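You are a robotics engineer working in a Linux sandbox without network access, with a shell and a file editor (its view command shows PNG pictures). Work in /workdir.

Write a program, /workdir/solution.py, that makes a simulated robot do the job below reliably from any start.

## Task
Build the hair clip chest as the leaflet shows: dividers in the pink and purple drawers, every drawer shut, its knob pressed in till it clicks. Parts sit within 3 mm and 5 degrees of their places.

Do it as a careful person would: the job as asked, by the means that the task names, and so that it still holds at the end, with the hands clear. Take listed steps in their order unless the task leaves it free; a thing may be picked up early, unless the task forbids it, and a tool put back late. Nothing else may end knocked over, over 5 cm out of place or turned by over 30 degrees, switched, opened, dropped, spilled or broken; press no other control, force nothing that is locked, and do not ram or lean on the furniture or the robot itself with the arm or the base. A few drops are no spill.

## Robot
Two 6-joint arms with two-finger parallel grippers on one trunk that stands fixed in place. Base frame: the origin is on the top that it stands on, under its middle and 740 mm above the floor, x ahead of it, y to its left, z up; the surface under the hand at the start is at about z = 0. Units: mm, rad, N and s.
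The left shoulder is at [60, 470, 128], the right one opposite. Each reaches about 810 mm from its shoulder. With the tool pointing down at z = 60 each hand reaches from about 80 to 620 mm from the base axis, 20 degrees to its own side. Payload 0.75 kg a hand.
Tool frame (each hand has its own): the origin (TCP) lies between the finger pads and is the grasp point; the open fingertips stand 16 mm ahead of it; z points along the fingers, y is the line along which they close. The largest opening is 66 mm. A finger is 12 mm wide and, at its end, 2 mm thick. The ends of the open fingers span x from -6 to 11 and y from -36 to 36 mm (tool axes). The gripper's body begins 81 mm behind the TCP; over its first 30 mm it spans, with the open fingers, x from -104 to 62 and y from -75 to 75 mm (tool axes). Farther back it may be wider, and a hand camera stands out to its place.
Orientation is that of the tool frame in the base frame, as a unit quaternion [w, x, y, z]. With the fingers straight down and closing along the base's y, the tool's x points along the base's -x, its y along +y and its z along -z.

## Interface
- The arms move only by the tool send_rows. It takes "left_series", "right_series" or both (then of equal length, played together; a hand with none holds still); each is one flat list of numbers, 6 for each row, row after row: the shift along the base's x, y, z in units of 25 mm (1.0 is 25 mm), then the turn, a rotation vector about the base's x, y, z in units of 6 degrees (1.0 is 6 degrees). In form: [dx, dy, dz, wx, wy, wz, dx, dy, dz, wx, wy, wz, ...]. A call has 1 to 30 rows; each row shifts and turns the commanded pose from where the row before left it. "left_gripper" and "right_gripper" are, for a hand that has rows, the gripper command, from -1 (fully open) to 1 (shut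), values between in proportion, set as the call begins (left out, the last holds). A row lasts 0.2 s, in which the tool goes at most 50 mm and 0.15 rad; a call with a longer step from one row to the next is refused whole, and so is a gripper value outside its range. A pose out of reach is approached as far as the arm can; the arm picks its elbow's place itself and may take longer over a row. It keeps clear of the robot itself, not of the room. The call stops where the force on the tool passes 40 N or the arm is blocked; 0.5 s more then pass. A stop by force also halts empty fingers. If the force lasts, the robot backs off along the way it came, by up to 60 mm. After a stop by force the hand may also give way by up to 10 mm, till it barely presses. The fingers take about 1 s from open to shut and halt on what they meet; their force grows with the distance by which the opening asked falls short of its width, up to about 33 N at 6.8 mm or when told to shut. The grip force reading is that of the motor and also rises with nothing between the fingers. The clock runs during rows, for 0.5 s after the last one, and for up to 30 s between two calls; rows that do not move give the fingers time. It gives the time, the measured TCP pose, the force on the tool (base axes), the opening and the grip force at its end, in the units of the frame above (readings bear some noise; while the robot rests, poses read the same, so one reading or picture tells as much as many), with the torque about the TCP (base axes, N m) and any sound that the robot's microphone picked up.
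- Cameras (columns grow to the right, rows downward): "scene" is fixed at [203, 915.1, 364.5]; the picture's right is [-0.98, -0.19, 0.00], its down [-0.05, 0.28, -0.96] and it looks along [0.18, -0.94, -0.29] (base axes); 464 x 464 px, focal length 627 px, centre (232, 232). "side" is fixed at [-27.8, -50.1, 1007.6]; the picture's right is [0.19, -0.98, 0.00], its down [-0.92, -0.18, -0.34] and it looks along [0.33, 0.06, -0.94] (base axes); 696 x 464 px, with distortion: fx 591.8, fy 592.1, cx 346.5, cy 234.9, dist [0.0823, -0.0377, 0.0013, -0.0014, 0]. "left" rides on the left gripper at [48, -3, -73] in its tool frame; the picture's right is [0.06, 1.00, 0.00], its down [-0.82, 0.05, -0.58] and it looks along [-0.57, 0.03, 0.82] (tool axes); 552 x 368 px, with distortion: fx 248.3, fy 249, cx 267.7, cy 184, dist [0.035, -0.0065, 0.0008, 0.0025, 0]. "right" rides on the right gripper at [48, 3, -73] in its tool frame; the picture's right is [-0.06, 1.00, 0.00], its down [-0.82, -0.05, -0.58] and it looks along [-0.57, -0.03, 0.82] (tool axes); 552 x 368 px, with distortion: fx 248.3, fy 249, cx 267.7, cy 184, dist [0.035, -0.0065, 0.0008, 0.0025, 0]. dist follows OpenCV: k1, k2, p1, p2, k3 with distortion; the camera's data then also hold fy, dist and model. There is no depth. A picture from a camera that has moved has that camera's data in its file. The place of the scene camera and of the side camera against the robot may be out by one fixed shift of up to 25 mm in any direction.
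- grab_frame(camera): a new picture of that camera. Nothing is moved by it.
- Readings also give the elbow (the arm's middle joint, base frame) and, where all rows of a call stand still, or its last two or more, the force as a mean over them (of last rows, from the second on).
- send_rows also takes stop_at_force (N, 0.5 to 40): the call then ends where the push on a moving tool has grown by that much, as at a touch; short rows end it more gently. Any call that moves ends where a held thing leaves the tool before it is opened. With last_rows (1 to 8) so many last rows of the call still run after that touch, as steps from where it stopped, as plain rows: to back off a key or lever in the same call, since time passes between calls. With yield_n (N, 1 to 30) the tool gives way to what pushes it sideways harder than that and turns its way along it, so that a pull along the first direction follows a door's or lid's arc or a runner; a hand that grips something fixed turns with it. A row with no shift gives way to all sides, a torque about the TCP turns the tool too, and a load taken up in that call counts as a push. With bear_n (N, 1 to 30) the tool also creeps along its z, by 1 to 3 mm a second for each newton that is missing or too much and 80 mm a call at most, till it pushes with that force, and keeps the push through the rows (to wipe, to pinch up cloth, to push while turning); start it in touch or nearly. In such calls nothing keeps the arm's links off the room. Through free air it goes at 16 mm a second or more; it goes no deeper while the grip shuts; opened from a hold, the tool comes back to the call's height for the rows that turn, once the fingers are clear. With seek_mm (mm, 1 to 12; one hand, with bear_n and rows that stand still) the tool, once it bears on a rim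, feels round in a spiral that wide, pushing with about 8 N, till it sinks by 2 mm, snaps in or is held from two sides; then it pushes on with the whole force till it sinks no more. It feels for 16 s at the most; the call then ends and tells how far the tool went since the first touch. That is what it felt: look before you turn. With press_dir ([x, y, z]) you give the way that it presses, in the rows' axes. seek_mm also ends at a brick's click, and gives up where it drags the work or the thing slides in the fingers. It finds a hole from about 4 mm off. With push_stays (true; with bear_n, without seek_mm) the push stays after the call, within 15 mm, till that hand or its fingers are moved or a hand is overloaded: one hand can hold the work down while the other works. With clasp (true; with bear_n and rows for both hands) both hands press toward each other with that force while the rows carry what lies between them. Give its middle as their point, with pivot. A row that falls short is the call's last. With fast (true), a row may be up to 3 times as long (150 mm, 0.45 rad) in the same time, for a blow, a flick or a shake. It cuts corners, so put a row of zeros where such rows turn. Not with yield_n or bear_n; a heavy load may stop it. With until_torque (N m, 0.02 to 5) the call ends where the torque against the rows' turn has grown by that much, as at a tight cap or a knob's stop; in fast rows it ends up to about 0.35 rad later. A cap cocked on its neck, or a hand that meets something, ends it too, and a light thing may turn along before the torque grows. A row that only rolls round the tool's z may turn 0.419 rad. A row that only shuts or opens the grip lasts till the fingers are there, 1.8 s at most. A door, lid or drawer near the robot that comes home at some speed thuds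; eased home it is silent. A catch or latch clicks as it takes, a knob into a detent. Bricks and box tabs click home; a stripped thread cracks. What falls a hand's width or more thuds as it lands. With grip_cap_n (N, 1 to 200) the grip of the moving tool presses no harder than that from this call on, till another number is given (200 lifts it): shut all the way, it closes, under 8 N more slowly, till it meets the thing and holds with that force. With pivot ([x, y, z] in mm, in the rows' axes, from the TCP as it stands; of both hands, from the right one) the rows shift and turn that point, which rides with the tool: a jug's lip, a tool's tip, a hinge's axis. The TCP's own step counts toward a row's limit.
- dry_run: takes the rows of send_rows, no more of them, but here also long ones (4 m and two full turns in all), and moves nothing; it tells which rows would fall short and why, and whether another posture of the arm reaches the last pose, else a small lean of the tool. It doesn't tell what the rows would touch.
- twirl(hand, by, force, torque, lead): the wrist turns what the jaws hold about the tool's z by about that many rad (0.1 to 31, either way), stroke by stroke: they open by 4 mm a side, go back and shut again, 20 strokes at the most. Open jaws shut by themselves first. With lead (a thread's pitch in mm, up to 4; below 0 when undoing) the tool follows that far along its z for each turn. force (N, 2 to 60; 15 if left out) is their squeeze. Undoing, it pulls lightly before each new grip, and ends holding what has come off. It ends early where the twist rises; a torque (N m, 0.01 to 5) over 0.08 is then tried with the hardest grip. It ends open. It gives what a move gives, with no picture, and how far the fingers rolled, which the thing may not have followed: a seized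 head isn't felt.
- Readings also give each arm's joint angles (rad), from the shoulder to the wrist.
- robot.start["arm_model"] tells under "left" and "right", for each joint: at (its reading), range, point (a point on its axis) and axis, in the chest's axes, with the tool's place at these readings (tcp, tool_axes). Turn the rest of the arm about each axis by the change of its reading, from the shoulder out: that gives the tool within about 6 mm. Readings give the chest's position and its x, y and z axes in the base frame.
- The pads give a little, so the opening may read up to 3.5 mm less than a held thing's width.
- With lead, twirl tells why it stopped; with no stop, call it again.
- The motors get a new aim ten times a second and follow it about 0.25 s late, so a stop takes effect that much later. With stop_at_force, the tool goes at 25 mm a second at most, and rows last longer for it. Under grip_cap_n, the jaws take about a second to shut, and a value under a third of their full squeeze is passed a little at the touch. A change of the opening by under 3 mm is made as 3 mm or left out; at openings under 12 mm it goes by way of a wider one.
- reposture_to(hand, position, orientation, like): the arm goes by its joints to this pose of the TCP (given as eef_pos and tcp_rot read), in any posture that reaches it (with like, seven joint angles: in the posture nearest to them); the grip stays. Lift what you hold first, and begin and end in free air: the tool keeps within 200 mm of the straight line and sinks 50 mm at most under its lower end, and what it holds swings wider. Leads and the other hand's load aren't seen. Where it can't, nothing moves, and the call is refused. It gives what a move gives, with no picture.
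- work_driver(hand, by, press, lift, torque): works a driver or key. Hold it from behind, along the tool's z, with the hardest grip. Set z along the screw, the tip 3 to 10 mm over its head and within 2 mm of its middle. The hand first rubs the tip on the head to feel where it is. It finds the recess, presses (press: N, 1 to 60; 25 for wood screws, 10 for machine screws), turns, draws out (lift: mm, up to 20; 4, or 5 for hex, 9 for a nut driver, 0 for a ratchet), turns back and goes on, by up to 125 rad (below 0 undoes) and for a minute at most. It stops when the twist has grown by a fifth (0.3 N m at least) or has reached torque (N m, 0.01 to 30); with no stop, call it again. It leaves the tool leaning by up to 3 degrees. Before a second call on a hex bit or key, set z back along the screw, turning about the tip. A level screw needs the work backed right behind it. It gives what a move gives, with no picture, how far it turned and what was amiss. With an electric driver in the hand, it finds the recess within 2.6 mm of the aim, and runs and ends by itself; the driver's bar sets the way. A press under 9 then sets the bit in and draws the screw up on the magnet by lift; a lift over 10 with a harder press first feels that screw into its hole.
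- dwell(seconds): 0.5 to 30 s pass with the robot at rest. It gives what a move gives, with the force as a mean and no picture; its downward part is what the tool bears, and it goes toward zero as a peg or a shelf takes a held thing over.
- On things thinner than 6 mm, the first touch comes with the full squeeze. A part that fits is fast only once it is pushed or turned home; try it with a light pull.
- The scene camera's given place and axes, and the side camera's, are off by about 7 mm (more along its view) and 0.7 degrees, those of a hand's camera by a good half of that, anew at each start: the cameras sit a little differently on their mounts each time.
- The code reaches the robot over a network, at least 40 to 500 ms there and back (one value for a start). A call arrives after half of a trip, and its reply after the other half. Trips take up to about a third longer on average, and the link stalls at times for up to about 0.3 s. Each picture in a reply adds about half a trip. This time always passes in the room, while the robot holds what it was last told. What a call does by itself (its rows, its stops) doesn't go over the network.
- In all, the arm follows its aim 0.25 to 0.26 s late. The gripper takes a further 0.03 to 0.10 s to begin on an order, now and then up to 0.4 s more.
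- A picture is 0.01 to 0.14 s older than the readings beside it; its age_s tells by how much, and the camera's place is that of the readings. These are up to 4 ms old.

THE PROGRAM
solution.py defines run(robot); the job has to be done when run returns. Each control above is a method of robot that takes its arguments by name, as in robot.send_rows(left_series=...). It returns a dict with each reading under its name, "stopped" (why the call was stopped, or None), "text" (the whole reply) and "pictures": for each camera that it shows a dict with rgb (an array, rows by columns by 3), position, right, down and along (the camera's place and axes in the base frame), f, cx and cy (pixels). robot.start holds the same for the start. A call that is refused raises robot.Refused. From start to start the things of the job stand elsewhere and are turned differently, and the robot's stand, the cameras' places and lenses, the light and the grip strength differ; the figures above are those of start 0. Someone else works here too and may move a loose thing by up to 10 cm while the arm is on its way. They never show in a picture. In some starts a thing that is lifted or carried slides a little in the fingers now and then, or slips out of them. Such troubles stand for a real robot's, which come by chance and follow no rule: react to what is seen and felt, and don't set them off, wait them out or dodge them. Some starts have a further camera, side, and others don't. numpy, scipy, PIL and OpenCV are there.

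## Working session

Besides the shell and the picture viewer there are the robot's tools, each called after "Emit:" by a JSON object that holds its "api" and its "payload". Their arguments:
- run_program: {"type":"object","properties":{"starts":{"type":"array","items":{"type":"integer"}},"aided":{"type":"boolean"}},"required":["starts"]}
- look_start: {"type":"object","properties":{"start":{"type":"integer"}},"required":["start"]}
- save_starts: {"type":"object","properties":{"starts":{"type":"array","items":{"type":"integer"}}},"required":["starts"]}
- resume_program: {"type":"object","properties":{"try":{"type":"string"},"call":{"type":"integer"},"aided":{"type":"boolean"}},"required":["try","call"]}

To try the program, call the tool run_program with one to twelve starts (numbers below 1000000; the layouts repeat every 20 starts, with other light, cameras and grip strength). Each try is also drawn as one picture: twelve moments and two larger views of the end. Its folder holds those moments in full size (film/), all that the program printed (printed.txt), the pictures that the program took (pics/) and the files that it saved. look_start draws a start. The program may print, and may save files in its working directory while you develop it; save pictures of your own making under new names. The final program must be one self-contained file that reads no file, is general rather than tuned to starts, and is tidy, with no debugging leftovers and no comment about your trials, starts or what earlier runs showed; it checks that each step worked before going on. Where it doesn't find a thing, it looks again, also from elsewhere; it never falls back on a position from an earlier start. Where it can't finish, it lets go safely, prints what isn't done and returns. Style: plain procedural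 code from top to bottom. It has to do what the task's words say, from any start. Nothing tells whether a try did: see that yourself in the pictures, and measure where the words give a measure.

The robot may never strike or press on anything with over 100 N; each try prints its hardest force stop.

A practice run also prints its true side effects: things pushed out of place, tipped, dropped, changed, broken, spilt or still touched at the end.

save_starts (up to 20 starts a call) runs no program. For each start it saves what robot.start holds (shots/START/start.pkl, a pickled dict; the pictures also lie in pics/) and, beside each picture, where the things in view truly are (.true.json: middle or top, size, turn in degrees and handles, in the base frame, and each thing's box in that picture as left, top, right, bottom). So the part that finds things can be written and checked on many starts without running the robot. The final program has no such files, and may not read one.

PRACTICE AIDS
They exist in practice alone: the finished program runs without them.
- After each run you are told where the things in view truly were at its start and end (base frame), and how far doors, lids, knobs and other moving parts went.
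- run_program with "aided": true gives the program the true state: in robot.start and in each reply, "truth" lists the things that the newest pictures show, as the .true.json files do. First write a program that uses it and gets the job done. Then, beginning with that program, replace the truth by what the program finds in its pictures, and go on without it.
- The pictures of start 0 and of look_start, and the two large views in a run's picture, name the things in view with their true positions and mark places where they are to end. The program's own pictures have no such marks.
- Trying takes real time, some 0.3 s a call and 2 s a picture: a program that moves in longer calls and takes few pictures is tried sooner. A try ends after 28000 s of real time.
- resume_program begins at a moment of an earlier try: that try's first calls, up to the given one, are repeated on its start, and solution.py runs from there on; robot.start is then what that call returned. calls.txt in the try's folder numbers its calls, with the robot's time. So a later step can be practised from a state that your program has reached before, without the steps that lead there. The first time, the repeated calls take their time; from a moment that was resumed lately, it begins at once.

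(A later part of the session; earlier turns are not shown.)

```bash
cd /workdir; ls runs/002_start19 runs/002_start19/pics | head -80; cat runs/002_start19/calls.txt | cut -c1-250 | head -12; python3 -c "
import pickle
L=pickle.load(open('runs/002_start19/log.pkl','rb'))
print(L[1][3]['text']);print(L[2][3]['text']); print(L[2][4]['text']); print(L[2][4].keys()); print(L[2][3].keys())
import cv2,numpy as np
for i,l in enumerate(L):
    im=l[4]['pictures'][l[0]]['rgb'][:,:,::-1]
    cv2.imwrite(f'v/e{i}.png',cv2.resize(im,None,fx=3,fy=3,interpolation=cv2.INTER_CUBIC))
ims=[l[4]['pictures'][l[0]]['rgb'][::-1,::-1,::-1] for l in L]
cv2.imwrite('v/a.jpg',np.vstack([np.hstack(ims[r*3:r*3+3]) for r in range(6)]))
"
```

```text
runs/002_start19:
calls.txt
film
film.png
log.pkl
pics
printed.txt
solution.py

runs/002_start19/pics:
000_left.json
000_left.png
000_right.json
000_right.png
000_scene.json
000_scene.png
000_side.json
000_side.png
002_left.json
002_left.png
004_left.json
004_left.png
007_left.json
007_left.png
009_left.json
009_left.png
011_left.json
011_left.png
014_left.json
014_left.png
016_left.json
016_left.png
018_left.json
018_left.png
021_left.json
021_left.png
023_left.json
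023_left.png
026_left.json
026_left.png
028_left.json
028_left.png
031_right.json
031_right.png
033_right.json
033_right.png
035_right.json
035_right.png
038_right.json
038_right.png
040_right.json
040_right.png
043_right.json
043_right.png
1 1.8 s send_rows
2 2.0 s grab_frame
3 4.1 s send_rows
4 4.2 s grab_frame
5 5.8 s send_rows
6 5.9 s grab_frame
7 8.3 s send_rows
8 8.4 s grab_frame
9 10.3 s send_rows
10 10.5 s grab_frame
11 12.2 s send_rows
12 12.3 s grab_frame
t: 4.1
left_eef_pos: [447.9, 99.0, 156.8]
left_tcp_rot: [0.118, 0.004, 0.993, 0.006]
left_ft_force: [5.0, -5.8, 1.5]
left_mean force: [5.32, -6.33, 1.46]
left_wrist_torque: [0.1, 0.11, 0.04]
left_width: 66.0
left_grasp_force: 0.0
left_joint angles: [0.831, 0.543, 0.0, 1.037, -0.183, 1.414, 0.838]
left_elbow: [199.0, 318.1, 354.0]
right_eef_pos: [297.8, -293.6, 343.4]
right_tcp_rot: [-0.003, -0.002, 1.0, -0.002]
right_ft_force: [-0.2, -0.4, -0.5]
right_mean force: [-0.37, -0.08, -0.23]
right_wrist_torque: [0.02, -0.06, -0.03]
right_width: 66.0
right_grasp_force: 0.3
right_joint angles: [0.637, -0.134, 0.0, 1.33, 0.002, 1.955, 0.634]
right_elbow: [74.9, -459.0, 433.0]
left joints allow a turn about the tool's z of: [3.84, -2.094]
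chest position: [0.1, -0.0, 128.0]
chest axes: [[1.0, 0.0, 0.0], [0.0, 1.0, 0.0], [0.0, 0.0, 1.0]]
t: 5.8
left_eef_pos: [448.5, 24.2, 173.0]
left_tcp_rot: [0.131, 0.001, 0.991, -0.005]
left_ft_force: [-1.9, 2.8, -0.4]
left_wrist_torque: [-0.1, -0.04, -0.04]
left_width: 66.0
left_grasp_force: 0.1
left_joint angles: [0.922, 0.941, 0.0, 0.258, -0.204, 1.77, 0.86]
left_elbow: [227.9, 249.0, 256.9]
left hand out of reach, approached as far as the arm can: row 4 (row 4: the arm is stretched; short by 22.0 mm and 0.0 rad)
right_eef_pos: [297.8, -293.6, 343.4]
right_tcp_rot: [-0.003, -0.002, 1.0, -0.002]
right_ft_force: [-0.3, -0.3, -0.2]
right_wrist_torque: [0.0, -0.07, -0.02]
right_width: 66.0
right_grasp_force: 0.0
right_joint angles: [0.637, -0.134, 0.0, 1.33, 0.002, 1.955, 0.634]
right_elbow: [74.9, -459.0, 433.0]
left joints allow a turn about the tool's z of: [3.84, -2.094]
chest position: [0.1, -0.0, 128.0]
chest axes: [[1.0, 0.0, 0.0], [0.0, 1.0, 0.0], [0.0, 0.0, 1.0]]
taken
dict_keys(['stopped', 'text', 'taken', 'truth', 'pictures'])
dict_keys(['stopped', 'text', 't', 'left_eef_pos', 'left_tcp_rot', 'left_ft_force', 'left_wrist_torque', 'left_width', 'left_grasp_force', 'left_joint angles', 'left_elbow', 'left hand out of reach, approached as far as the arm can', 'right_eef_pos', 'right_tcp_rot', 'right_ft_force', 'right_wrist_torque', 'right_width', 'right_grasp_force', 'right_joint angles', 'right_elbow', "left joints allow a turn about the tool's z of", 'chest position', 'chest axes', 'truth', 'pictures'])
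```

View /workdir/v/a.jpg

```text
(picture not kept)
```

View /workdir/runs/002_start19/film.png

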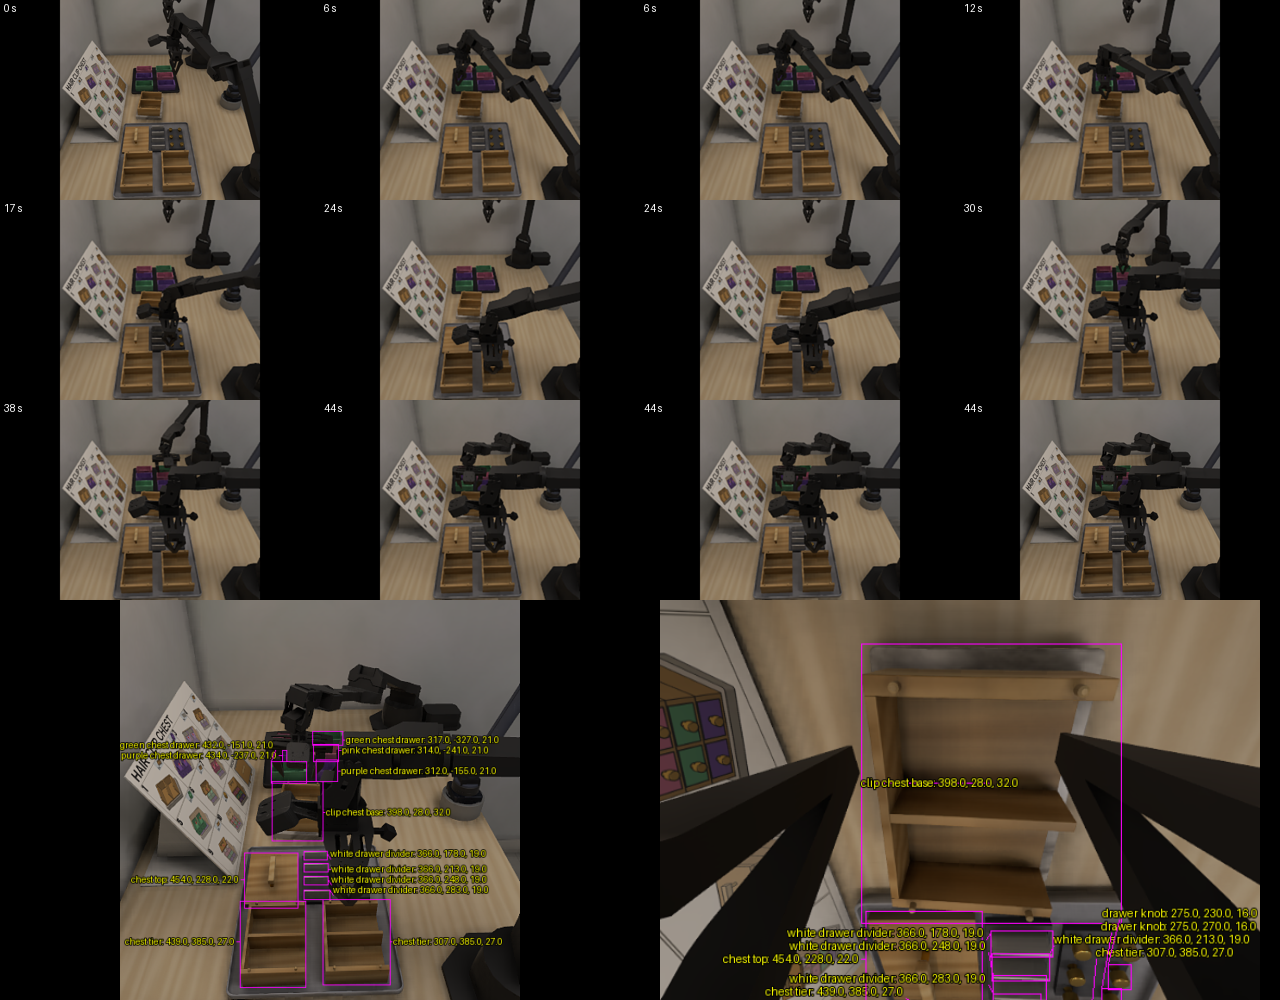

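```bash
cd /workdir; cat > solution.py <<'EOF'
import numpy as np, pickle, cv2
from scipy.spatial.transform import Rotation as Rot

def quat(q): return Rot.from_quat([q[1],q[2],q[3],q[0]]).as_matrix()
DOWN=np.diag([-1.,1,-1])
def Rz(d): return Rot.from_euler('z',d,degrees=True).as_matrix()
def Ry(d): return Rot.from_euler('y',d,degrees=True).as_matrix()
def run(robot):
    s=robot.start
    cmd={h:(np.array(s[h+'_eef_pos'],float),quat(s[h+'_tcp_rot'])) for h in('left','right')}
    log=[]
    def go(h,p,R,grip=None,pic=True):
        p=np.array(p,float);p0,R0=cmd[h]
        w=Rot.from_matrix(R@R0.T).as_rotvec()
        n=int(max(1,np.ceil(np.linalg.norm(p-p0)/25),np.ceil(np.linalg.norm(w)/0.12)))
        row=list((p-p0)/n/25)+list(np.degrees(w)/n/6)
        kw={h+'_series':row*n+[0]*12}
        if grip is not None: kw[h+'_gripper']=grip
        r=robot.send_rows(**kw)
        cmd[h]=(p,R)
        print(h,p,'->',r[h+'_eef_pos'],np.degrees(Rot.from_matrix(quat(r[h+'_tcp_rot'])@R.T).as_rotvec()).round(1),r['stopped'],[v for k,v in r.items() if 'reach' in k])
        if pic:
            g=robot.grab_frame(camera=h)
            log.append((h,p,R,r,g))
        return r
    go('right',[300,-300,250],DOWN,pic=False)
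    for z,x in ((215,610),(140,555),(75,500)):
        for y in ((190,110,30) if z>200 else (190,110)):
            go('left',[x-20,y,z+25],Ry(-35)@DOWN)
    go('left',[330,385,200],DOWN,pic=False)
    for z,x in ((215,610),(140,555),(75,500)):
        for y in (-80,0):
            go('right',[x-20,y,z+25],Ry(-35)@DOWN)
    pickle.dump(log,open('log.pkl','wb'))
EOF
```

```text
(no output)
```

Emit:
{"api": "run_program", "payload": {"starts": [19]}}

```text
start 19: the program ran to its end; ended at 35 s after 28 calls; force stops 0; side effects: none; picture: runs/003_start19/film.png
truly, at the start (base frame, mm): clip chest base middle [398.0, 28.0, 32.0], turned -96.0 degrees; chest tier middle [307.0, 385.0, 27.0], turned -90.0 degrees; chest tier middle [439.0, 385.0, 27.0], turned -90.0 degrees; chest top middle [454.0, 228.0, 22.0], turned -90.0 degrees; purple chest drawer middle [434.0, -237.0, 21.0], turned -88.0 degrees; white drawer divider middle [366.0, 283.0, 19.0], turned 0.0 degrees; purple chest drawer middle [312.0, -155.0, 21.0], turned -88.0 degrees; white drawer divider middle [366.0, 248.0, 19.0], turned 0.0 degrees; green chest drawer middle [317.0, -327.0, 21.0], turned -88.0 degrees; green chest drawer middle [432.0, -151.0, 21.0], turned -88.0 degrees; pink chest drawer middle [314.0, -241.0, 21.0], turned -88.0 degrees; white drawer divider middle [366.0, 213.0, 19.0], turned 0.0 degrees; pink chest drawer middle [437.0, -323.0, 21.0], turned -88.0 degrees; white drawer divider middle [366.0, 178.0, 19.0], turned 0.0 degrees; drawer knob middle [275.0, 270.0, 16.0], turned 90.0 degrees; drawer knob middle [275.0, 230.0, 16.0], turned 90.0 degrees
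truly, at the end (base frame, mm): clip chest base middle [398.0, 28.0, 32.0], turned -96.0 degrees; chest tier middle [307.0, 385.0, 27.0], turned -90.0 degrees; chest tier middle [439.0, 385.0, 27.0], turned -90.0 degrees; chest top middle [454.0, 228.0, 22.0], turned -90.0 degrees; purple chest drawer middle [434.0, -237.0, 21.0], turned -88.0 degrees; white drawer divider middle [366.0, 283.0, 19.0], turned 0.0 degrees; purple chest drawer middle [312.0, -155.0, 21.0], turned -88.0 degrees; white drawer divider middle [366.0, 248.0, 19.0], turned 0.0 degrees; green chest drawer middle [317.0, -327.0, 21.0], turned -88.0 degrees; green chest drawer middle [432.0, -151.0, 21.0], turned -88.0 degrees; pink chest drawer middle [314.0, -241.0, 21.0], turned -88.0 degrees; white drawer divider middle [366.0, 213.0, 19.0], turned 0.0 degrees; pink chest drawer middle [437.0, -323.0, 21.0], turned -88.0 degrees; white drawer divider middle [366.0, 178.0, 19.0], turned 0.0 degrees; black drawer tray middle [374.0, -239.0, 7.0], turned -88.0 degrees; chest leaflet middle [623.0, 25.0, 133.0], turned -90.0 degrees
right [ 300. -300.  250.] -> [300.8, -299.5, 245.9] [-0.5  0.9 -0.2] None []
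left [590. 190. 240.] -> [587.1, 190.5, 242.9] [-0.6  0.6 -0.5] None []
left [590. 110. 240.] -> [589.4, 124.0, 242.7] [-0.7 -0.  -0.7] None ['row 4 (row 4: the arm is stretched; short by 13.0 mm and 0.0 rad)']
left [590.  30. 240.] -> [588.8, 122.6, 241.8] [-0.7 -0.  -0.8] None ['row 1 (row 1: the arm is stretched; short by 18.0 mm and 0.0 rad)']
left [535. 190. 165.] -> [532.4, 280.3, 154.9] [-0.   1.6 -0.6] None []
left [535. 110. 165.] -> [530.7, 203.7, 168.6] [-0.6  0.1 -0.7] None []
left [480. 190. 100.] -> [475.2, 281.9, 93.6] [ 0.2  1.3 -0.7] None []
left [480. 110. 100.] -> [475.0, 204.9, 104.4] [-0.6 -0.  -0.7] None []
left [330. 385. 200.] -> [328.1, 475.9, 199.8] [-1.4  1.   0.2] None []
right [590. -80. 240.] -> [555.4, -101.6, 232.8] [-0.1  4.3  0.3] None ['row 14 (row 14: the arm is stretched; short by 14.0 mm and 0.017 rad)']
right [590.   0. 240.] -> [555.7, -101.2, 234.9] [0.1 3.9 0.5] None ['row 1 (row 1: the arm is stretched; short by 18.0 mm and 0.0 rad)']
right [535. -80. 165.] -> [500.4, -178.9, 143.5] [-1.2  5.3  0.3] None []
right [535.   0. 165.] -> [501.0, -104.3, 160.5] [0.  3.8 0.3] None []
right [480. -80. 100.] -> [445.2, -181.4, 83.4] [-1.2  4.9  0.2] None []
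right [480.   0. 100.] -> [445.9, -106.0, 96.5] [-0.2  3.5  0.3] None []
```

```bash
cd /workdir; python3 -c "
import pickle
L=pickle.load(open('runs/003_start19/log.pkl','rb'))
import cv2,numpy as np
ims=[l[4]['pictures'][l[0]]['rgb'][::-1,::-1,::-1] for l in L]
def br(a): 
    a=a.astype(float); return np.clip(a*230/np.percentile(a,99),0,255).astype(np.uint8)
sel=[ims[i] for i in (0,1,4,7,10,12)]
sel=[cv2.resize(br(a[0:300,100:450]),None,fx=2,fy=2,interpolation=cv2.INTER_CUBIC) for a in sel]
cv2.imwrite('v/a.jpg',np.vstack([np.hstack(sel[r*3:r*3+3]) for r in range(2)]))
"
```

```text
(no output)
```

View /workdir/v/a.jpg

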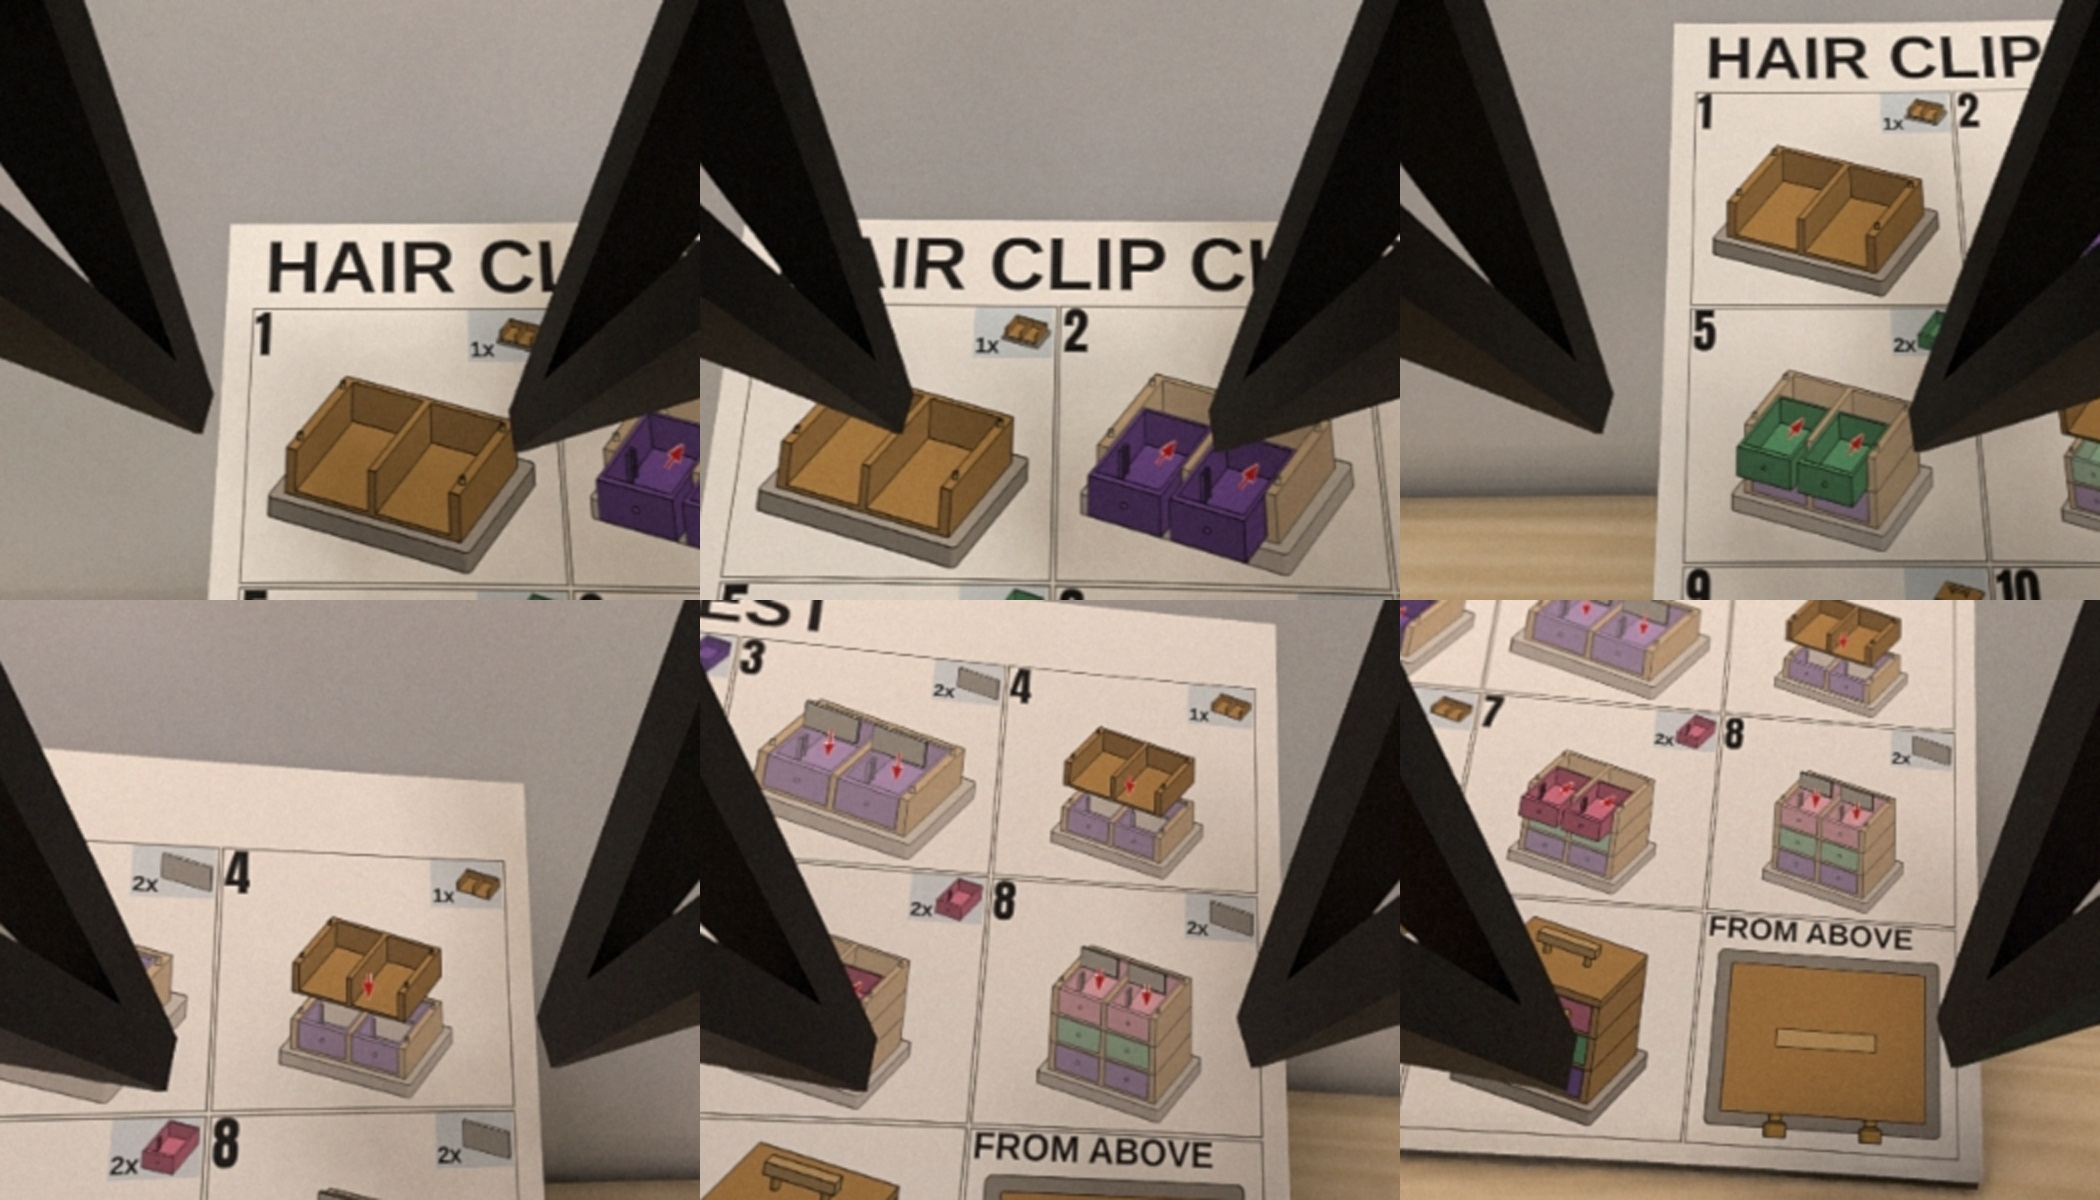

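```bash
cd /workdir; python3 -c "
import pickle
L=pickle.load(open('runs/002_start19/log.pkl','rb'))
import cv2,numpy as np
ims=[l[4]['pictures'][l[0]]['rgb'][::-1,::-1,::-1] for l in L]
def br(a): 
    a=a.astype(float); return np.clip(255*(a/np.percentile(a,99.5))**0.8,0,255).astype(np.uint8)
def z(i,x0,y0,x1,y1,k): return cv2.resize(br(ims[i][y0:y1,x0:x1]),None,fx=k,fy=k,interpolation=cv2.INTER_CUBIC)
a=z(17,110,40,410,340,3); b=z(15,120,30,420,330,3)
c=z(7,200,40,500,340,3); d=z(8,180,68,480,368,3)
cv2.imwrite('v/a.jpg',np.vstack([np.hstack([a,b]),np.hstack([c,d])]))
"
```

```text
(no output)
```

View /workdir/v/a.jpg

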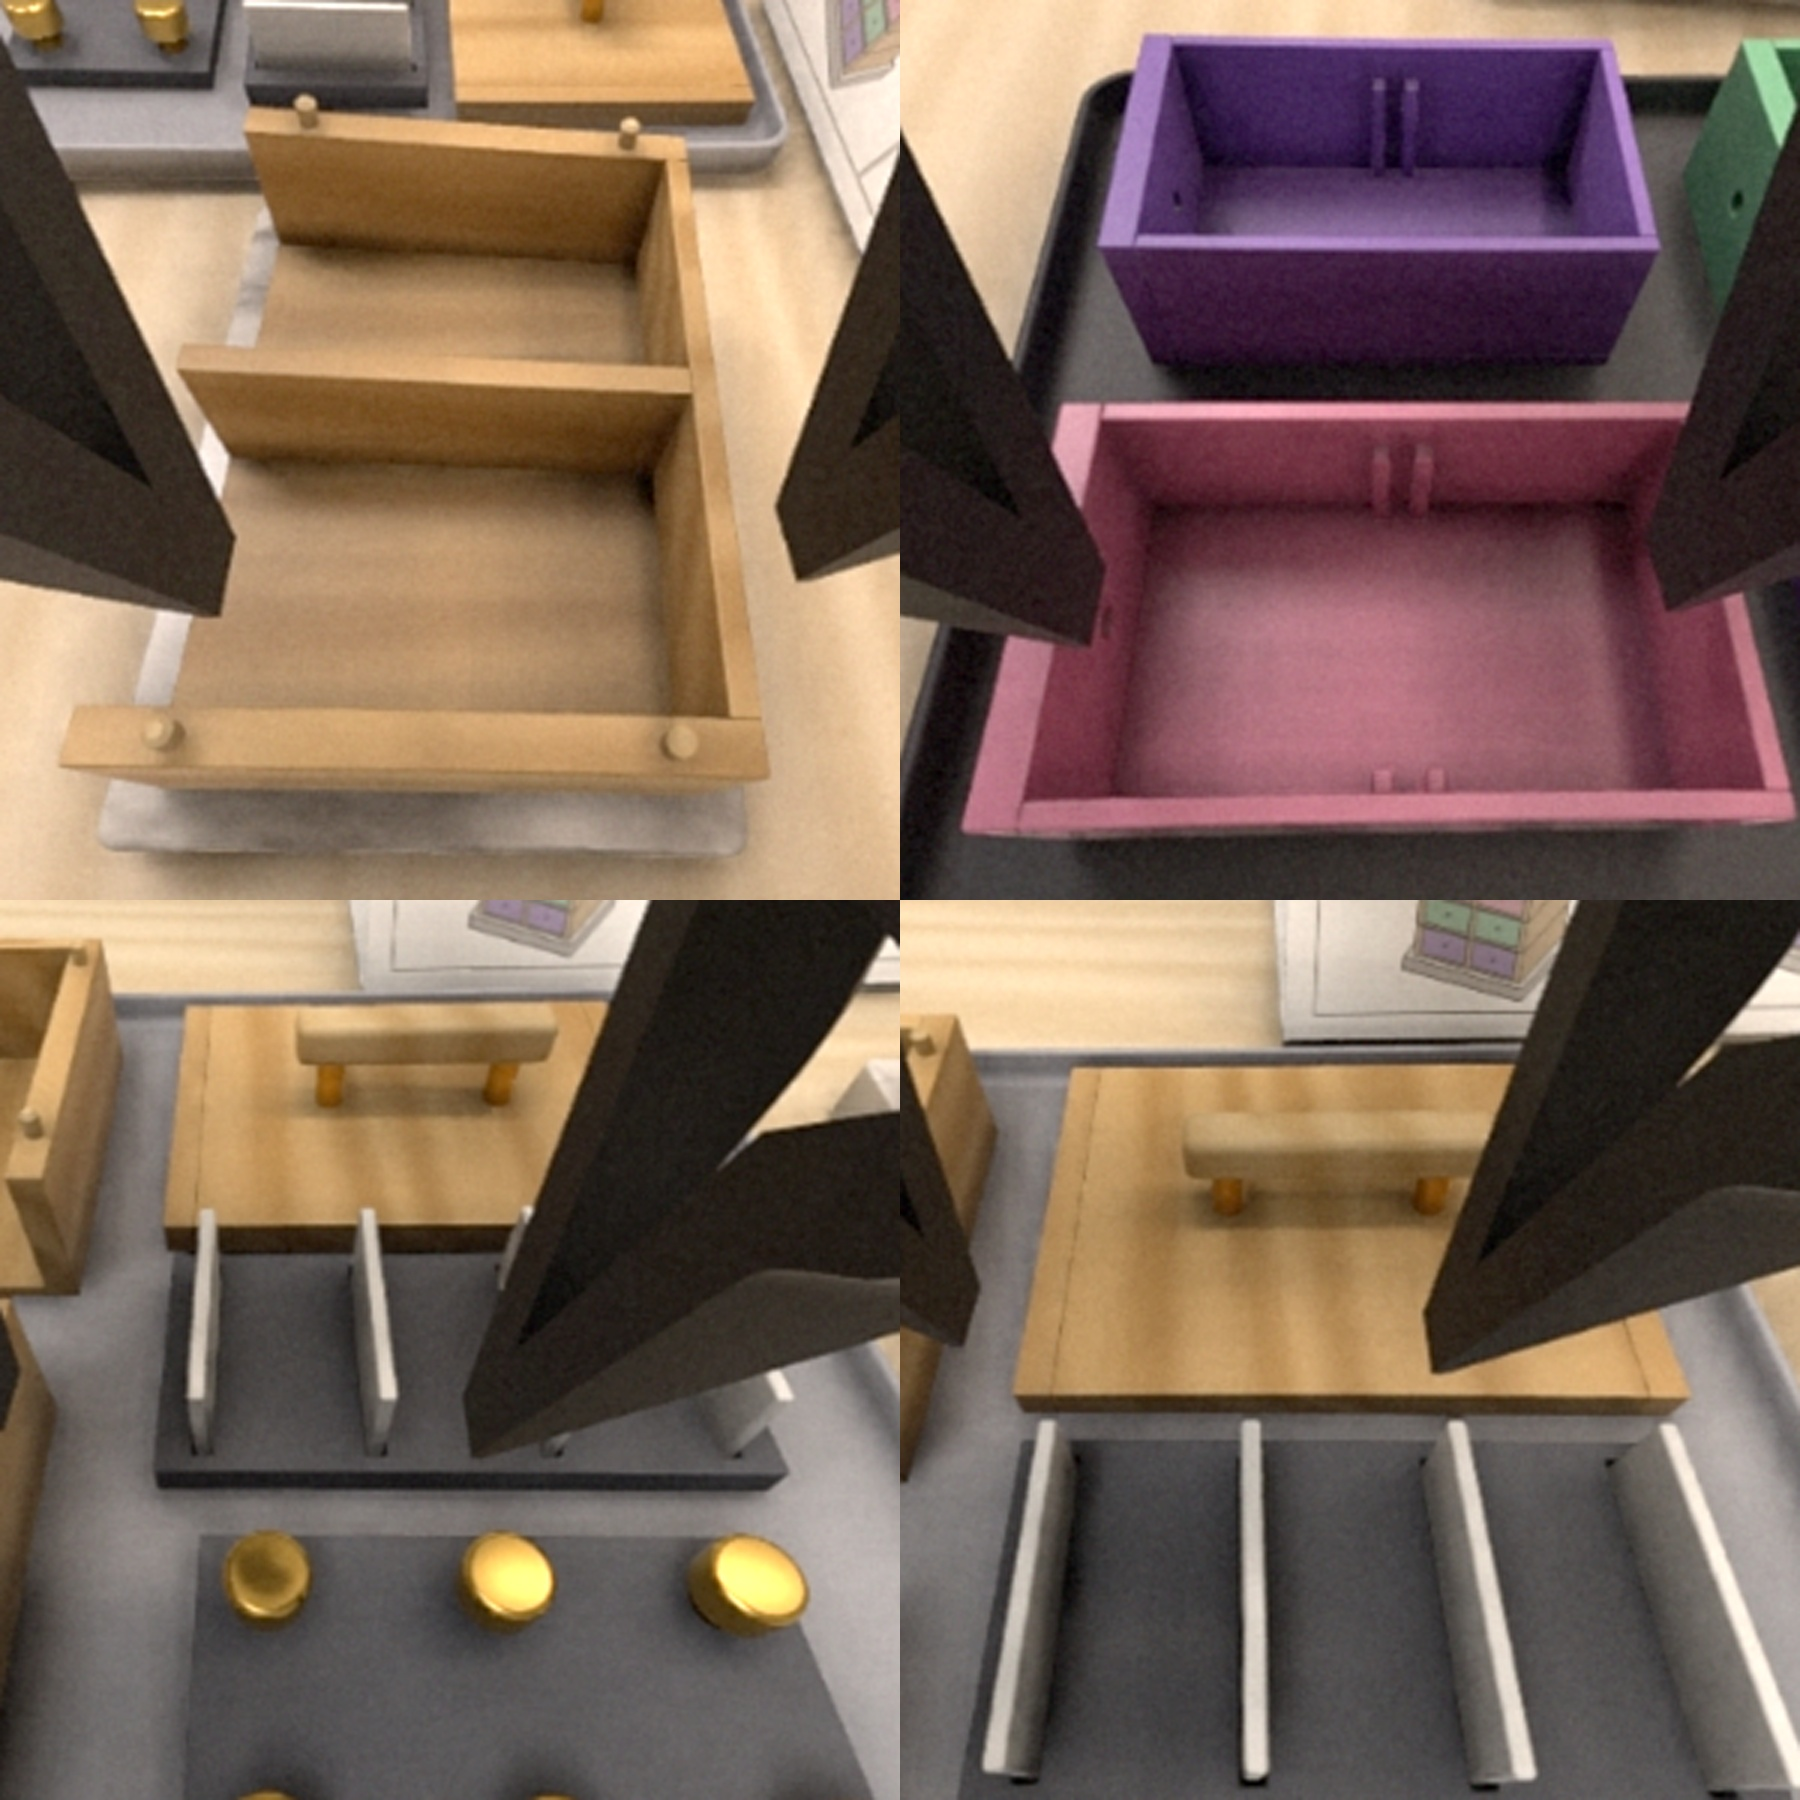

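```bash
cd /workdir; cat > solution.py <<'EOF'
import numpy as np, pickle, cv2, os, time
from scipy.spatial.transform import Rotation as Rot

def quat(q): return Rot.from_quat([q[1],q[2],q[3],q[0]]).as_matrix()
DOWN=np.diag([-1.,1,-1])
def Rz(d): return Rot.from_euler('z',d,degrees=True).as_matrix()
def Ry(d): return Rot.from_euler('y',d,degrees=True).as_matrix()
def run(robot):
    s=robot.start
    print(os.getcwd(), os.cpu_count(), [m for m in dir(robot) if not m.startswith('_')])
    cmd={h:(np.array(s[h+'_eef_pos'],float),quat(s[h+'_tcp_rot'])) for h in('left','right')}
    log=[]
    def go(T,still=0):
        rows={};n=1
        for h,(p,R) in T.items():
            p0,R0=cmd[h]; w=Rot.from_matrix(R@R0.T).as_rotvec()
            n=int(max(n,np.ceil(np.linalg.norm(p-p0)/25),np.ceil(np.linalg.norm(w)/0.12)))
        kw={}
        for h,(p,R) in T.items():
            p0,R0=cmd[h]; w=Rot.from_matrix(R@R0.T).as_rotvec()
            kw[h+'_series']=(list((p-p0)/n/25)+list(np.degrees(w)/n/6))*n+[0]*6*still
            cmd[h]=(p,R)
        r=robot.send_rows(**kw)
        log.append((dict(cmd),r,still))
        return r
    rng=np.random.default_rng(0)
    t0=time.time()
    for k in range(10):
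        T={'left':(np.array([250,170,160.])+rng.uniform(-1,1,3)*[80,50,50],Rz(rng.uniform(-60,30))@Ry(rng.uniform(-30,10))@DOWN),
           'right':(np.array([250,-190,160.])+rng.uniform(-1,1,3)*[80,50,50],Rz(rng.uniform(-30,60))@Ry(rng.uniform(-30,10))@DOWN)}
        go(T)
        go(T,3)
        go(T,10)
        for j in range(3):
            d={h:rng.normal(size=6)*[2,2,2,.007,.007,.007] for h in T}
            for i in range(3):
                T={h:(T[h][0]+d[h][:3],Rot.from_rotvec(d[h][3:]).as_matrix()@T[h][1]) for h in T}
                go(T,1)
    print(time.time()-t0)
    pickle.dump((s['arm_model'],log),open('log.pkl','wb'))
EOF
```

```text
(no output)
```

Emit:
{"api": "run_program", "payload": {"starts": [19,10]}}

```text
start 19: the program ran to its end; ended at 158 s after 120 calls; force stops 0; side effects: none; picture: runs/004_start19/film.png
truly, at the start (base frame, mm): clip chest base middle [398.0, 28.0, 32.0], turned -96.0 degrees; chest tier middle [307.0, 385.0, 27.0], turned -90.0 degrees; chest tier middle [439.0, 385.0, 27.0], turned -90.0 degrees; chest top middle [454.0, 228.0, 22.0], turned -90.0 degrees; purple chest drawer middle [434.0, -237.0, 21.0], turned -88.0 degrees; white drawer divider middle [366.0, 283.0, 19.0], turned 0.0 degrees; purple chest drawer middle [312.0, -155.0, 21.0], turned -88.0 degrees; white drawer divider middle [366.0, 248.0, 19.0], turned 0.0 degrees; green chest drawer middle [317.0, -327.0, 21.0], turned -88.0 degrees; green chest drawer middle [432.0, -151.0, 21.0], turned -88.0 degrees; pink chest drawer middle [314.0, -241.0, 21.0], turned -88.0 degrees; white drawer divider middle [366.0, 213.0, 19.0], turned 0.0 degrees; pink chest drawer middle [437.0, -323.0, 21.0], turned -88.0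 degrees; white drawer divider middle [366.0, 178.0, 19.0], turned 0.0 degrees; drawer knob middle [275.0, 270.0, 16.0], turned 90.0 degrees; drawer knob middle [275.0, 230.0, 16.0], turned 90.0 degrees
truly, at the end (base frame, mm): clip chest base middle [398.0, 28.0, 32.0], turned -96.0 degrees; chest tier middle [307.0, 385.0, 27.0], turned -90.0 degrees; chest tier middle [439.0, 385.0, 27.0], turned -90.0 degrees; chest top middle [454.0, 228.0, 22.0], turned -90.0 degrees; purple chest drawer middle [434.0, -237.0, 21.0], turned -88.0 degrees; white drawer divider middle [366.0, 283.0, 19.0], turned 0.0 degrees; purple chest drawer middle [312.0, -155.0, 21.0], turned -88.0 degrees; white drawer divider middle [366.0, 248.0, 19.0], turned 0.0 degrees; green chest drawer middle [317.0, -327.0, 21.0], turned -88.0 degrees; green chest drawer middle [432.0, -151.0, 21.0], turned -88.0 degrees; pink chest drawer middle [314.0, -241.0, 21.0], turned -88.0 degrees; white drawer divider middle [366.0, 213.0, 19.0], turned 0.0 degrees; pink chest drawer middle [437.0, -323.0, 21.0], turned -88.0 degrees; white drawer divider middle [366.0, 178.0, 19.0], turned 0.0 degrees; drawer knob middle [275.0, 270.0, 16.0], turned 90.0 degrees; drawer knob middle [275.0, 230.0, 16.0], turned 90.0 degrees
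/workdir/runs/004_start19 2 ['Refused', 'start']
63.244144439697266

start 10: the program ran to its end; ended at 177 s after 120 calls; force stops 0; side effects: none; picture: runs/004_start10/film.png
truly, at the start (base frame, mm): clip chest base middle [390.0, -69.0, 32.0], turned -167.0 degrees; chest tier middle [307.0, 285.0, 27.0], turned -90.0 degrees; chest tier middle [439.0, 285.0, 27.0], turned -90.0 degrees; chest top middle [454.0, 128.0, 22.0], turned -90.0 degrees; purple chest drawer middle [439.0, -347.0, 21.0], turned -90.0 degrees; white drawer divider middle [366.0, 183.0, 19.0], turned 0.0 degrees; purple chest drawer middle [319.0, -261.0, 21.0], turned -90.0 degrees; white drawer divider middle [366.0, 148.0, 19.0], turned 0.0 degrees; green chest drawer middle [318.0, -433.0, 21.0], turned -90.0 degrees; green chest drawer middle [439.0, -261.0, 21.0], turned -90.0 degrees; pink chest drawer middle [319.0, -347.0, 21.0], turned -90.0 degrees; white drawer divider middle [366.0, 113.0, 19.0], turned 0.0 degrees; pink chest drawer middle [438.0, -433.0, 21.0], turned -90.0 degrees; white drawer divider middle [366.0, 78.0, 19.0], turned 0.0 degrees; drawer knob middle [275.0, 170.0, 16.0], turned 90.0 degrees; drawer knob middle [275.0, 130.0, 16.0], turned 90.0 degrees
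truly, at the end (base frame, mm): clip chest base middle [390.0, -69.0, 32.0], turned -167.0 degrees; chest tier middle [307.0, 285.0, 27.0], turned -90.0 degrees; chest tier middle [439.0, 285.0, 27.0], turned -90.0 degrees; chest top middle [454.0, 128.0, 22.0], turned -90.0 degrees; purple chest drawer middle [439.0, -347.0, 21.0], turned -90.0 degrees; white drawer divider middle [366.0, 183.0, 19.0], turned 0.0 degrees; purple chest drawer middle [319.0, -261.0, 21.0], turned -90.0 degrees; white drawer divider middle [366.0, 148.0, 19.0], turned 0.0 degrees; green chest drawer middle [318.0, -433.0, 21.0], turned -90.0 degrees; green chest drawer middle [439.0, -261.0, 21.0], turned -90.0 degrees; pink chest drawer middle [319.0, -347.0, 21.0], turned -90.0 degrees; white drawer divider middle [366.0, 113.0, 19.0], turned 0.0 degrees; pink chest drawer middle [438.0, -433.0, 21.0], turned -90.0 degrees; white drawer divider middle [366.0, 78.0, 19.0], turned 0.0 degrees; drawer knob middle [275.0, 170.0, 16.0], turned 90.0 degrees; drawer knob middle [275.0, 130.0, 16.0], turned 90.0 degrees
/workdir/runs/004_start10 2 ['Refused', 'start']
67.66171622276306
```

```bash
cd /workdir; mkdir -p dev; cat > dev/fr1.py <<'EOF'
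import numpy as np,pickle,sys
from scipy.spatial.transform import Rotation as Rot
np.set_printoptions(precision=2,suppress=True,linewidth=200)
def quat(q): return Rot.from_quat([q[1],q[2],q[3],q[0]]).as_matrix()
J=[0,1,3,4,5,6]
def fk(m,q):
    R=np.eye(3);t=np.zeros(3);ax=[];pt=[]
    for k,j in enumerate(J):
        a=np.array(m['axis'][j]);a=a/np.linalg.norm(a);p=np.array(m['point'][j])
        ax.append(R@a);pt.append(R@p+t)
        Rj=Rot.from_rotvec(a*(q[k]-m['at'][j])).as_matrix()
        t=R@(p-Rj@p)+t;R=R@Rj
    P=R@np.array(m['tcp'])+t
    Jm=np.array([np.r_[np.cross(a,P-p),a] for a,p in zip(ax,pt)]).T
    return P+[0,0,128],R@np.array(m['tool_axes']).T,Jm
if __name__=='__main__':
  for run in ['004_start19','004_start10']:
    M,L=pickle.load(open(f'runs/{run}/log.pkl','rb'))
    for h in ['left','right']:
        print(run,h); E=[]
        qp=None
        for i,(cmd,r,st) in enumerate(L):
            q=np.array(r[h+'_joint angles'])[J]
            P,R,Jm=fk(M[h],q)
            p=np.array(r[h+'_eef_pos']);Rr=quat(r[h+'_tcp_rot'])
            E.append(np.r_[P-p,np.degrees(Rot.from_matrix(R@Rr.T).as_rotvec())])
            e=np.r_[cmd[h][0]-p,Rot.from_matrix(cmd[h][1]@Rr.T).as_rotvec()]
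            dq=np.linalg.solve(Jm,e)*1000
            if i<26 and (run,h) in (('004_start19','left'),('004_start10','right')): print(i,st,'e',e[:3],'lag',dq.round(0),'moved',None if qp is None else ((q-qp)*1000).round(0), np.array(r[h+'_ft_force']))
            qp=q
        print('fk err',np.mean(E,0),np.std(E,0))
EOF
python3 dev/fr1.py
```

```text
004_start19 left
0 0 e [ 2.11 -0.62  1.8 ] lag [  6. -16.  14. -20. -28.   7.] moved None [ 3.  -4.6 -0.7]
1 3 e [ 2.01 -1.02  2.1 ] lag [  7. -15.  12. -20. -27.   7.] moved [-1. -1.  4.  0. -2. -1.] [ 2.8 -4.   0. ]
2 10 e [ 2.01 -1.32  1.9 ] lag [  8. -12.   9. -20. -24.   9.] moved [ 0. -2.  1.  0. -1.  0.] [ 2.1 -4.4  0.4]
3 1 e [ 0.77 -2.24  0.95] lag [ 15. -12.  12. -27. -29.  15.] moved [  0.   0.  16.   0. -20.  -6.] [ 3.2 -4.7 -0.3]
4 1 e [ 0.72 -2.96  2.3 ] lag [ 17. -12.   7. -28. -24.  20.] moved [  3.  -4.  25.  -5. -29.  -1.] [ 2.1 -4.5  0.3]
5 1 e [ 1.07 -2.77  1.45] lag [ 14. -10.   7. -24. -25.  23.] moved [  9.  -1.  14. -12. -21.   3.] [ 3.4 -3.8 -0.6]
6 1 e [ 0.74 -3.07  2.25] lag [ 17. -11.   6. -28. -23.  23.] moved [ 2. -7.  8.  0. -2. -2.] [ 2.7 -4.2 -0.5]
7 1 e [ 0.31 -2.47  2.96] lag [ 18. -14.   7. -30. -21.  25.] moved [ 3. -5.  0. -5.  2.  0.] [ 2.6 -3.1 -0.6]
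8 1 e [-0.22 -1.66  2.17] lag [ 15. -14.  11. -25. -22.  24.] moved [ 7. -7.  0. -9.  1.  0.] [ 2.1 -3.1 -1. ]
9 1 e [ 0.91 -1.95  1.46] lag [ 10. -11.   9. -19. -23.  22.] moved [0. 0. 4. 0. 0. 4.] [ 3.6 -3.8 -0.6]
10 1 e [ 1.74 -3.04  1.75] lag [ 10.  -8.   4. -18. -23.  20.] moved [-3. -2.  8.  5. -3.  7.] [ 2.4 -4.8 -0.7]
11 1 e [ 1.87 -2.83  0.95] lag [  9.  -5.   2. -19. -20.  18.] moved [-4.  0.  4.  5. -4.  3.] [ 2.9 -4.6 -0.8]
12 0 e [ 0.05 -2.08 -1.5 ] lag [ -1.   3.   2.   7. -12.  -2.] moved [  86. -215.  204.   23.  -26. 1365.] [ 1.9 -3.6  0.3]
13 3 e [ 0.75 -2.38 -1.7 ] lag [ -3.   5.   0.   7. -13.  -5.] moved [ 1. -2.  2.  0.  0.  2.] [ 2.2 -3.6 -0.1]
14 10 e [ 1.05 -2.68 -1.7 ] lag [ -3.   8.  -3.   6. -10.  -5.] moved [ 0. -1.  0.  0.  0.  0.] [ 1.3 -3.9 -0.1]
15 1 e [ 2.1  -2.19 -1.47] lag [ -5.   6.  -2.   4. -11.  -3.] moved [ -1.  -4.  12.   2. -14. -11.] [ 0.8 -2.7 -1.2]
16 1 e [ 1.86 -2.   -1.43] lag [ -5.   5.  -1.   5. -13.  -3.] moved [ -6.   0.  11.   0. -14. -14.] [ 1.1 -3.4  0.5]
17 1 e [ 1.62 -1.81 -1.8 ] lag [-6.  7. -2.  7. -9. -9.] moved [ -3.  -7.  12.  -2. -15.  -6.] [ 1.4 -3.6 -0.2]
18 1 e [ 2.09 -4.61 -5.1 ] lag [ -4.  27. -12.  10.  -7.  -9.] moved [  0.   0. -11.   0.   8.  -4.] [-1.   3.1 -1.3]
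19 1 e [ 1.66 -4.32 -7.9 ] lag [ -4.  34. -11.  11.  -7.  -8.] moved [  0.  12. -22.   3.  11.  -7.] [-0.6  2.4 -0.9]
20 1 e [ 1.82 -4.83 -7.69] lag [ -5.  38. -17.  12.  -0. -10.] moved [  0.  14. -16.   6.   3.  -3.] [-1.3  3.2 -1.4]
21 1 e [ 2.   -5.59 -7.85] lag [  0.  32.  -9.   4. -17.  -5.] moved [ 2.  2. -2.  0.  0.  5.] [-0.9  4.  -1. ]
22 1 e [ 2.08 -5.16 -8.3 ] lag [ -2.  31.  -7.   7. -18.  -2.] moved [ 3.  2.  0. -6. -8.  5.] [-0.7  1.4  0.1]
23 1 e [ 1.26 -3.03 -9.06] lag [ -4.  29.  -2.   9. -15.  -8.] moved [  5.   0.   0.  -7. -18.  14.] [0.3 0.2 0.7]
24 0 e [ 3.19 -3.58 -6.82] lag [ -3.  31. -15.   9.  -1.  -4.] moved [-373.  110. -180.   70.  124. -150.] [-3.9  1.6 -1.5]
25 3 e [ 2.59 -3.98 -7.12] lag [  1.  31. -14.   6.  -2.  -2.] moved [-2.  2. -3.  2.  4. -2.] [-1.5  1.3 -1.1]
fk err [-0.05  0.05  0.01 -0.   -0.01 -0.  ] [0.23 0.25 0.3  0.07 0.06 0.07]
004_start19 right
fk err [ 0.03 -0.    0.03  0.   -0.01  0.01] [0.25 0.24 0.31 0.07 0.06 0.07]
004_start10 left
fk err [ 0.02 -0.04  0.03  0.    0.   -0.  ] [0.23 0.23 0.29 0.06 0.07 0.07]
004_start10 right
0 0 e [ 2.14  3.76 -1.05] lag [ -1.  12. -13.   7.  -3.  -6.] moved None [-2.5 -3.  -1.9]
1 3 e [ 1.64  2.96 -0.95] lag [ -2.  10. -10.   8.  -2.  -7.] moved [ 0.  2. -1.  0. -2.  0.] [-2.2 -2.3 -1.3]
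2 10 e [ 1.54  2.46 -1.25] lag [-3. 10. -9.  8. -0. -9.] moved [ 0.  1. -2.  0.  0.  0.] [-2.2 -3.3 -0.6]
3 1 e [ 0.55  0.73 -0.33] lag [ -3.   1.  -0.   6.  -4. -13.] moved [ 0.  0.  0.  4. -3. -5.] [ 0.1 -0.7  0.7]
4 1 e [ 0.56 -0.2   3.4 ] lag [ -4.  -6.  -4.   5.   2. -10.] moved [  1.   0.   9.   3.  -9. -14.] [3.2 2.  1.7]
5 1 e [ 1.08 -0.73  8.12] lag [ -5. -14.  -9.   4.   6. -10.] moved [  0.   0.  14.   5. -10.  -8.] [3.3 4.3 1.3]
6 1 e [ 0.46 -0.29  7.3 ] lag [ -2. -14.  -6.   2.   4. -11.] moved [ 0. -1.  5.  0. -4.  0.] [2.8 3.6 1.5]
7 1 e [ 0.04 -0.45  5.58] lag [ -2. -14.  -1.   2.  -1. -13.] moved [ 6.  0.  2. -1. -3. -2.] [4.1 2.9 2.1]
8 1 e [ 0.43 -0.11  6.86] lag [ -3. -13.  -6.   5.   3. -14.] moved [ 3.  0. 10. -4. -9.  0.] [2.9 4.3 1.3]
9 1 e [0.11 1.31 9.25] lag [ -0. -14. -13.   5.   7.  -2.] moved [5. 0. 0. 5. 0. 0.] [ 1.  -0.2 -1.8]
10 1 e [ 0.49  2.04 11.45] lag [ -3. -15. -20.  10.  12.  -3.] moved [ 9. -2.  0.  0.  0. 10.] [ 0.   0.2 -2.1]
11 1 e [ 1.17  1.47 10.34] lag [ -3. -15. -16.   6.   7.  -1.] moved [  5.   0. -12.  11.  12.   5.] [-1.1 -1.  -3.3]
12 0 e [1.2  0.85 0.76] lag [ -7.  -8.   5.   5. -17.  -7.] moved [ 520. -176.  497. -548. -462. 1104.] [0.3 1.5 2. ]
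13 3 e [1.4  1.05 0.96] lag [ -8.  -7.   4.   5. -17.  -8.] moved [ 2.  0.  2. -2. -2.  1.] [1.  2.4 1.1]
14 10 e [1.5  1.35 1.56] lag [ -8.  -7.   1.   6. -14.  -7.] moved [ 0.  0.  2. -2.  0.  0.] [0.6 1.7 0.5]
15 1 e [2.68 0.96 2.81] lag [-15. -11.  -0.  13. -15. -20.] moved [-10.   0.   0.   7.  -5. -22.] [-1.1  0.6  0.8]
16 1 e [2.56 1.26 4.57] lag [-13. -14.  -2.  12. -12. -12.] moved [-18.   0.   0.  14.  -7. -39.] [-0.1  2.7 -0.3]
17 1 e [3.74 1.77 5.73] lag [-17. -15.  -6.  14. -12. -22.] moved [-16.   0.   0.  12.  -4. -26.] [-0.3  1.6 -1. ]
18 1 e [ 3.08 -0.27  6.61] lag [-18. -25.   3.  16. -15. -28.] moved [-14.   0.   7.   2. -19. -17.] [ 0.8  4.5 -0.2]
19 1 e [3.32 0.19 7.48] lag [-16. -26.   3.  11. -16. -23.] moved [-17.  -7.  17.   4. -23. -30.] [ 1.2  4.6 -0.7]
20 1 e [ 3.97 -0.75  8.56] lag [-20. -30.   3.  14. -12. -27.] moved [-12.  -7.  16.   0. -24. -19.] [ 2.1  4.7 -0.7]
21 1 e [ 3.23 -0.76  7.15] lag [-17. -25.   3.  13. -11. -24.] moved [ -7.   0.   2.   0. -25.  -9.] [ 1.   5.1 -0.3]
22 1 e [ 3.49 -0.07  6.54] lag [-17. -22.   2.  12. -13. -26.] moved [ -2.  -2.   7.   0. -21.  -4.] [0.6 4.7 0.4]
23 1 e [ 4.15 -0.58  5.83] lag [-18. -19.   1.  12. -11. -22.] moved [ -3.   0.   3.  -2. -24. -10.] [1.4 3.  1. ]
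24 0 e [3.68 1.   0.94] lag [ -6.  15. -23.   0.  17. -10.] moved [ -418.   162.  -363.   452.   450. -1286.] [-3.6 -3.8 -0.9]
25 3 e [2.68 0.9  1.14] lag [ -3.  12. -20.  -2.  16.  -6.] moved [-1.  5. -5.  2.  6. -4.] [-3.  -2.4 -1.1]
fk err [ 0.08 -0.01 -0.15 -0.02  0.    0.  ] [0.25 0.22 0.32 0.07 0.06 0.07]
```

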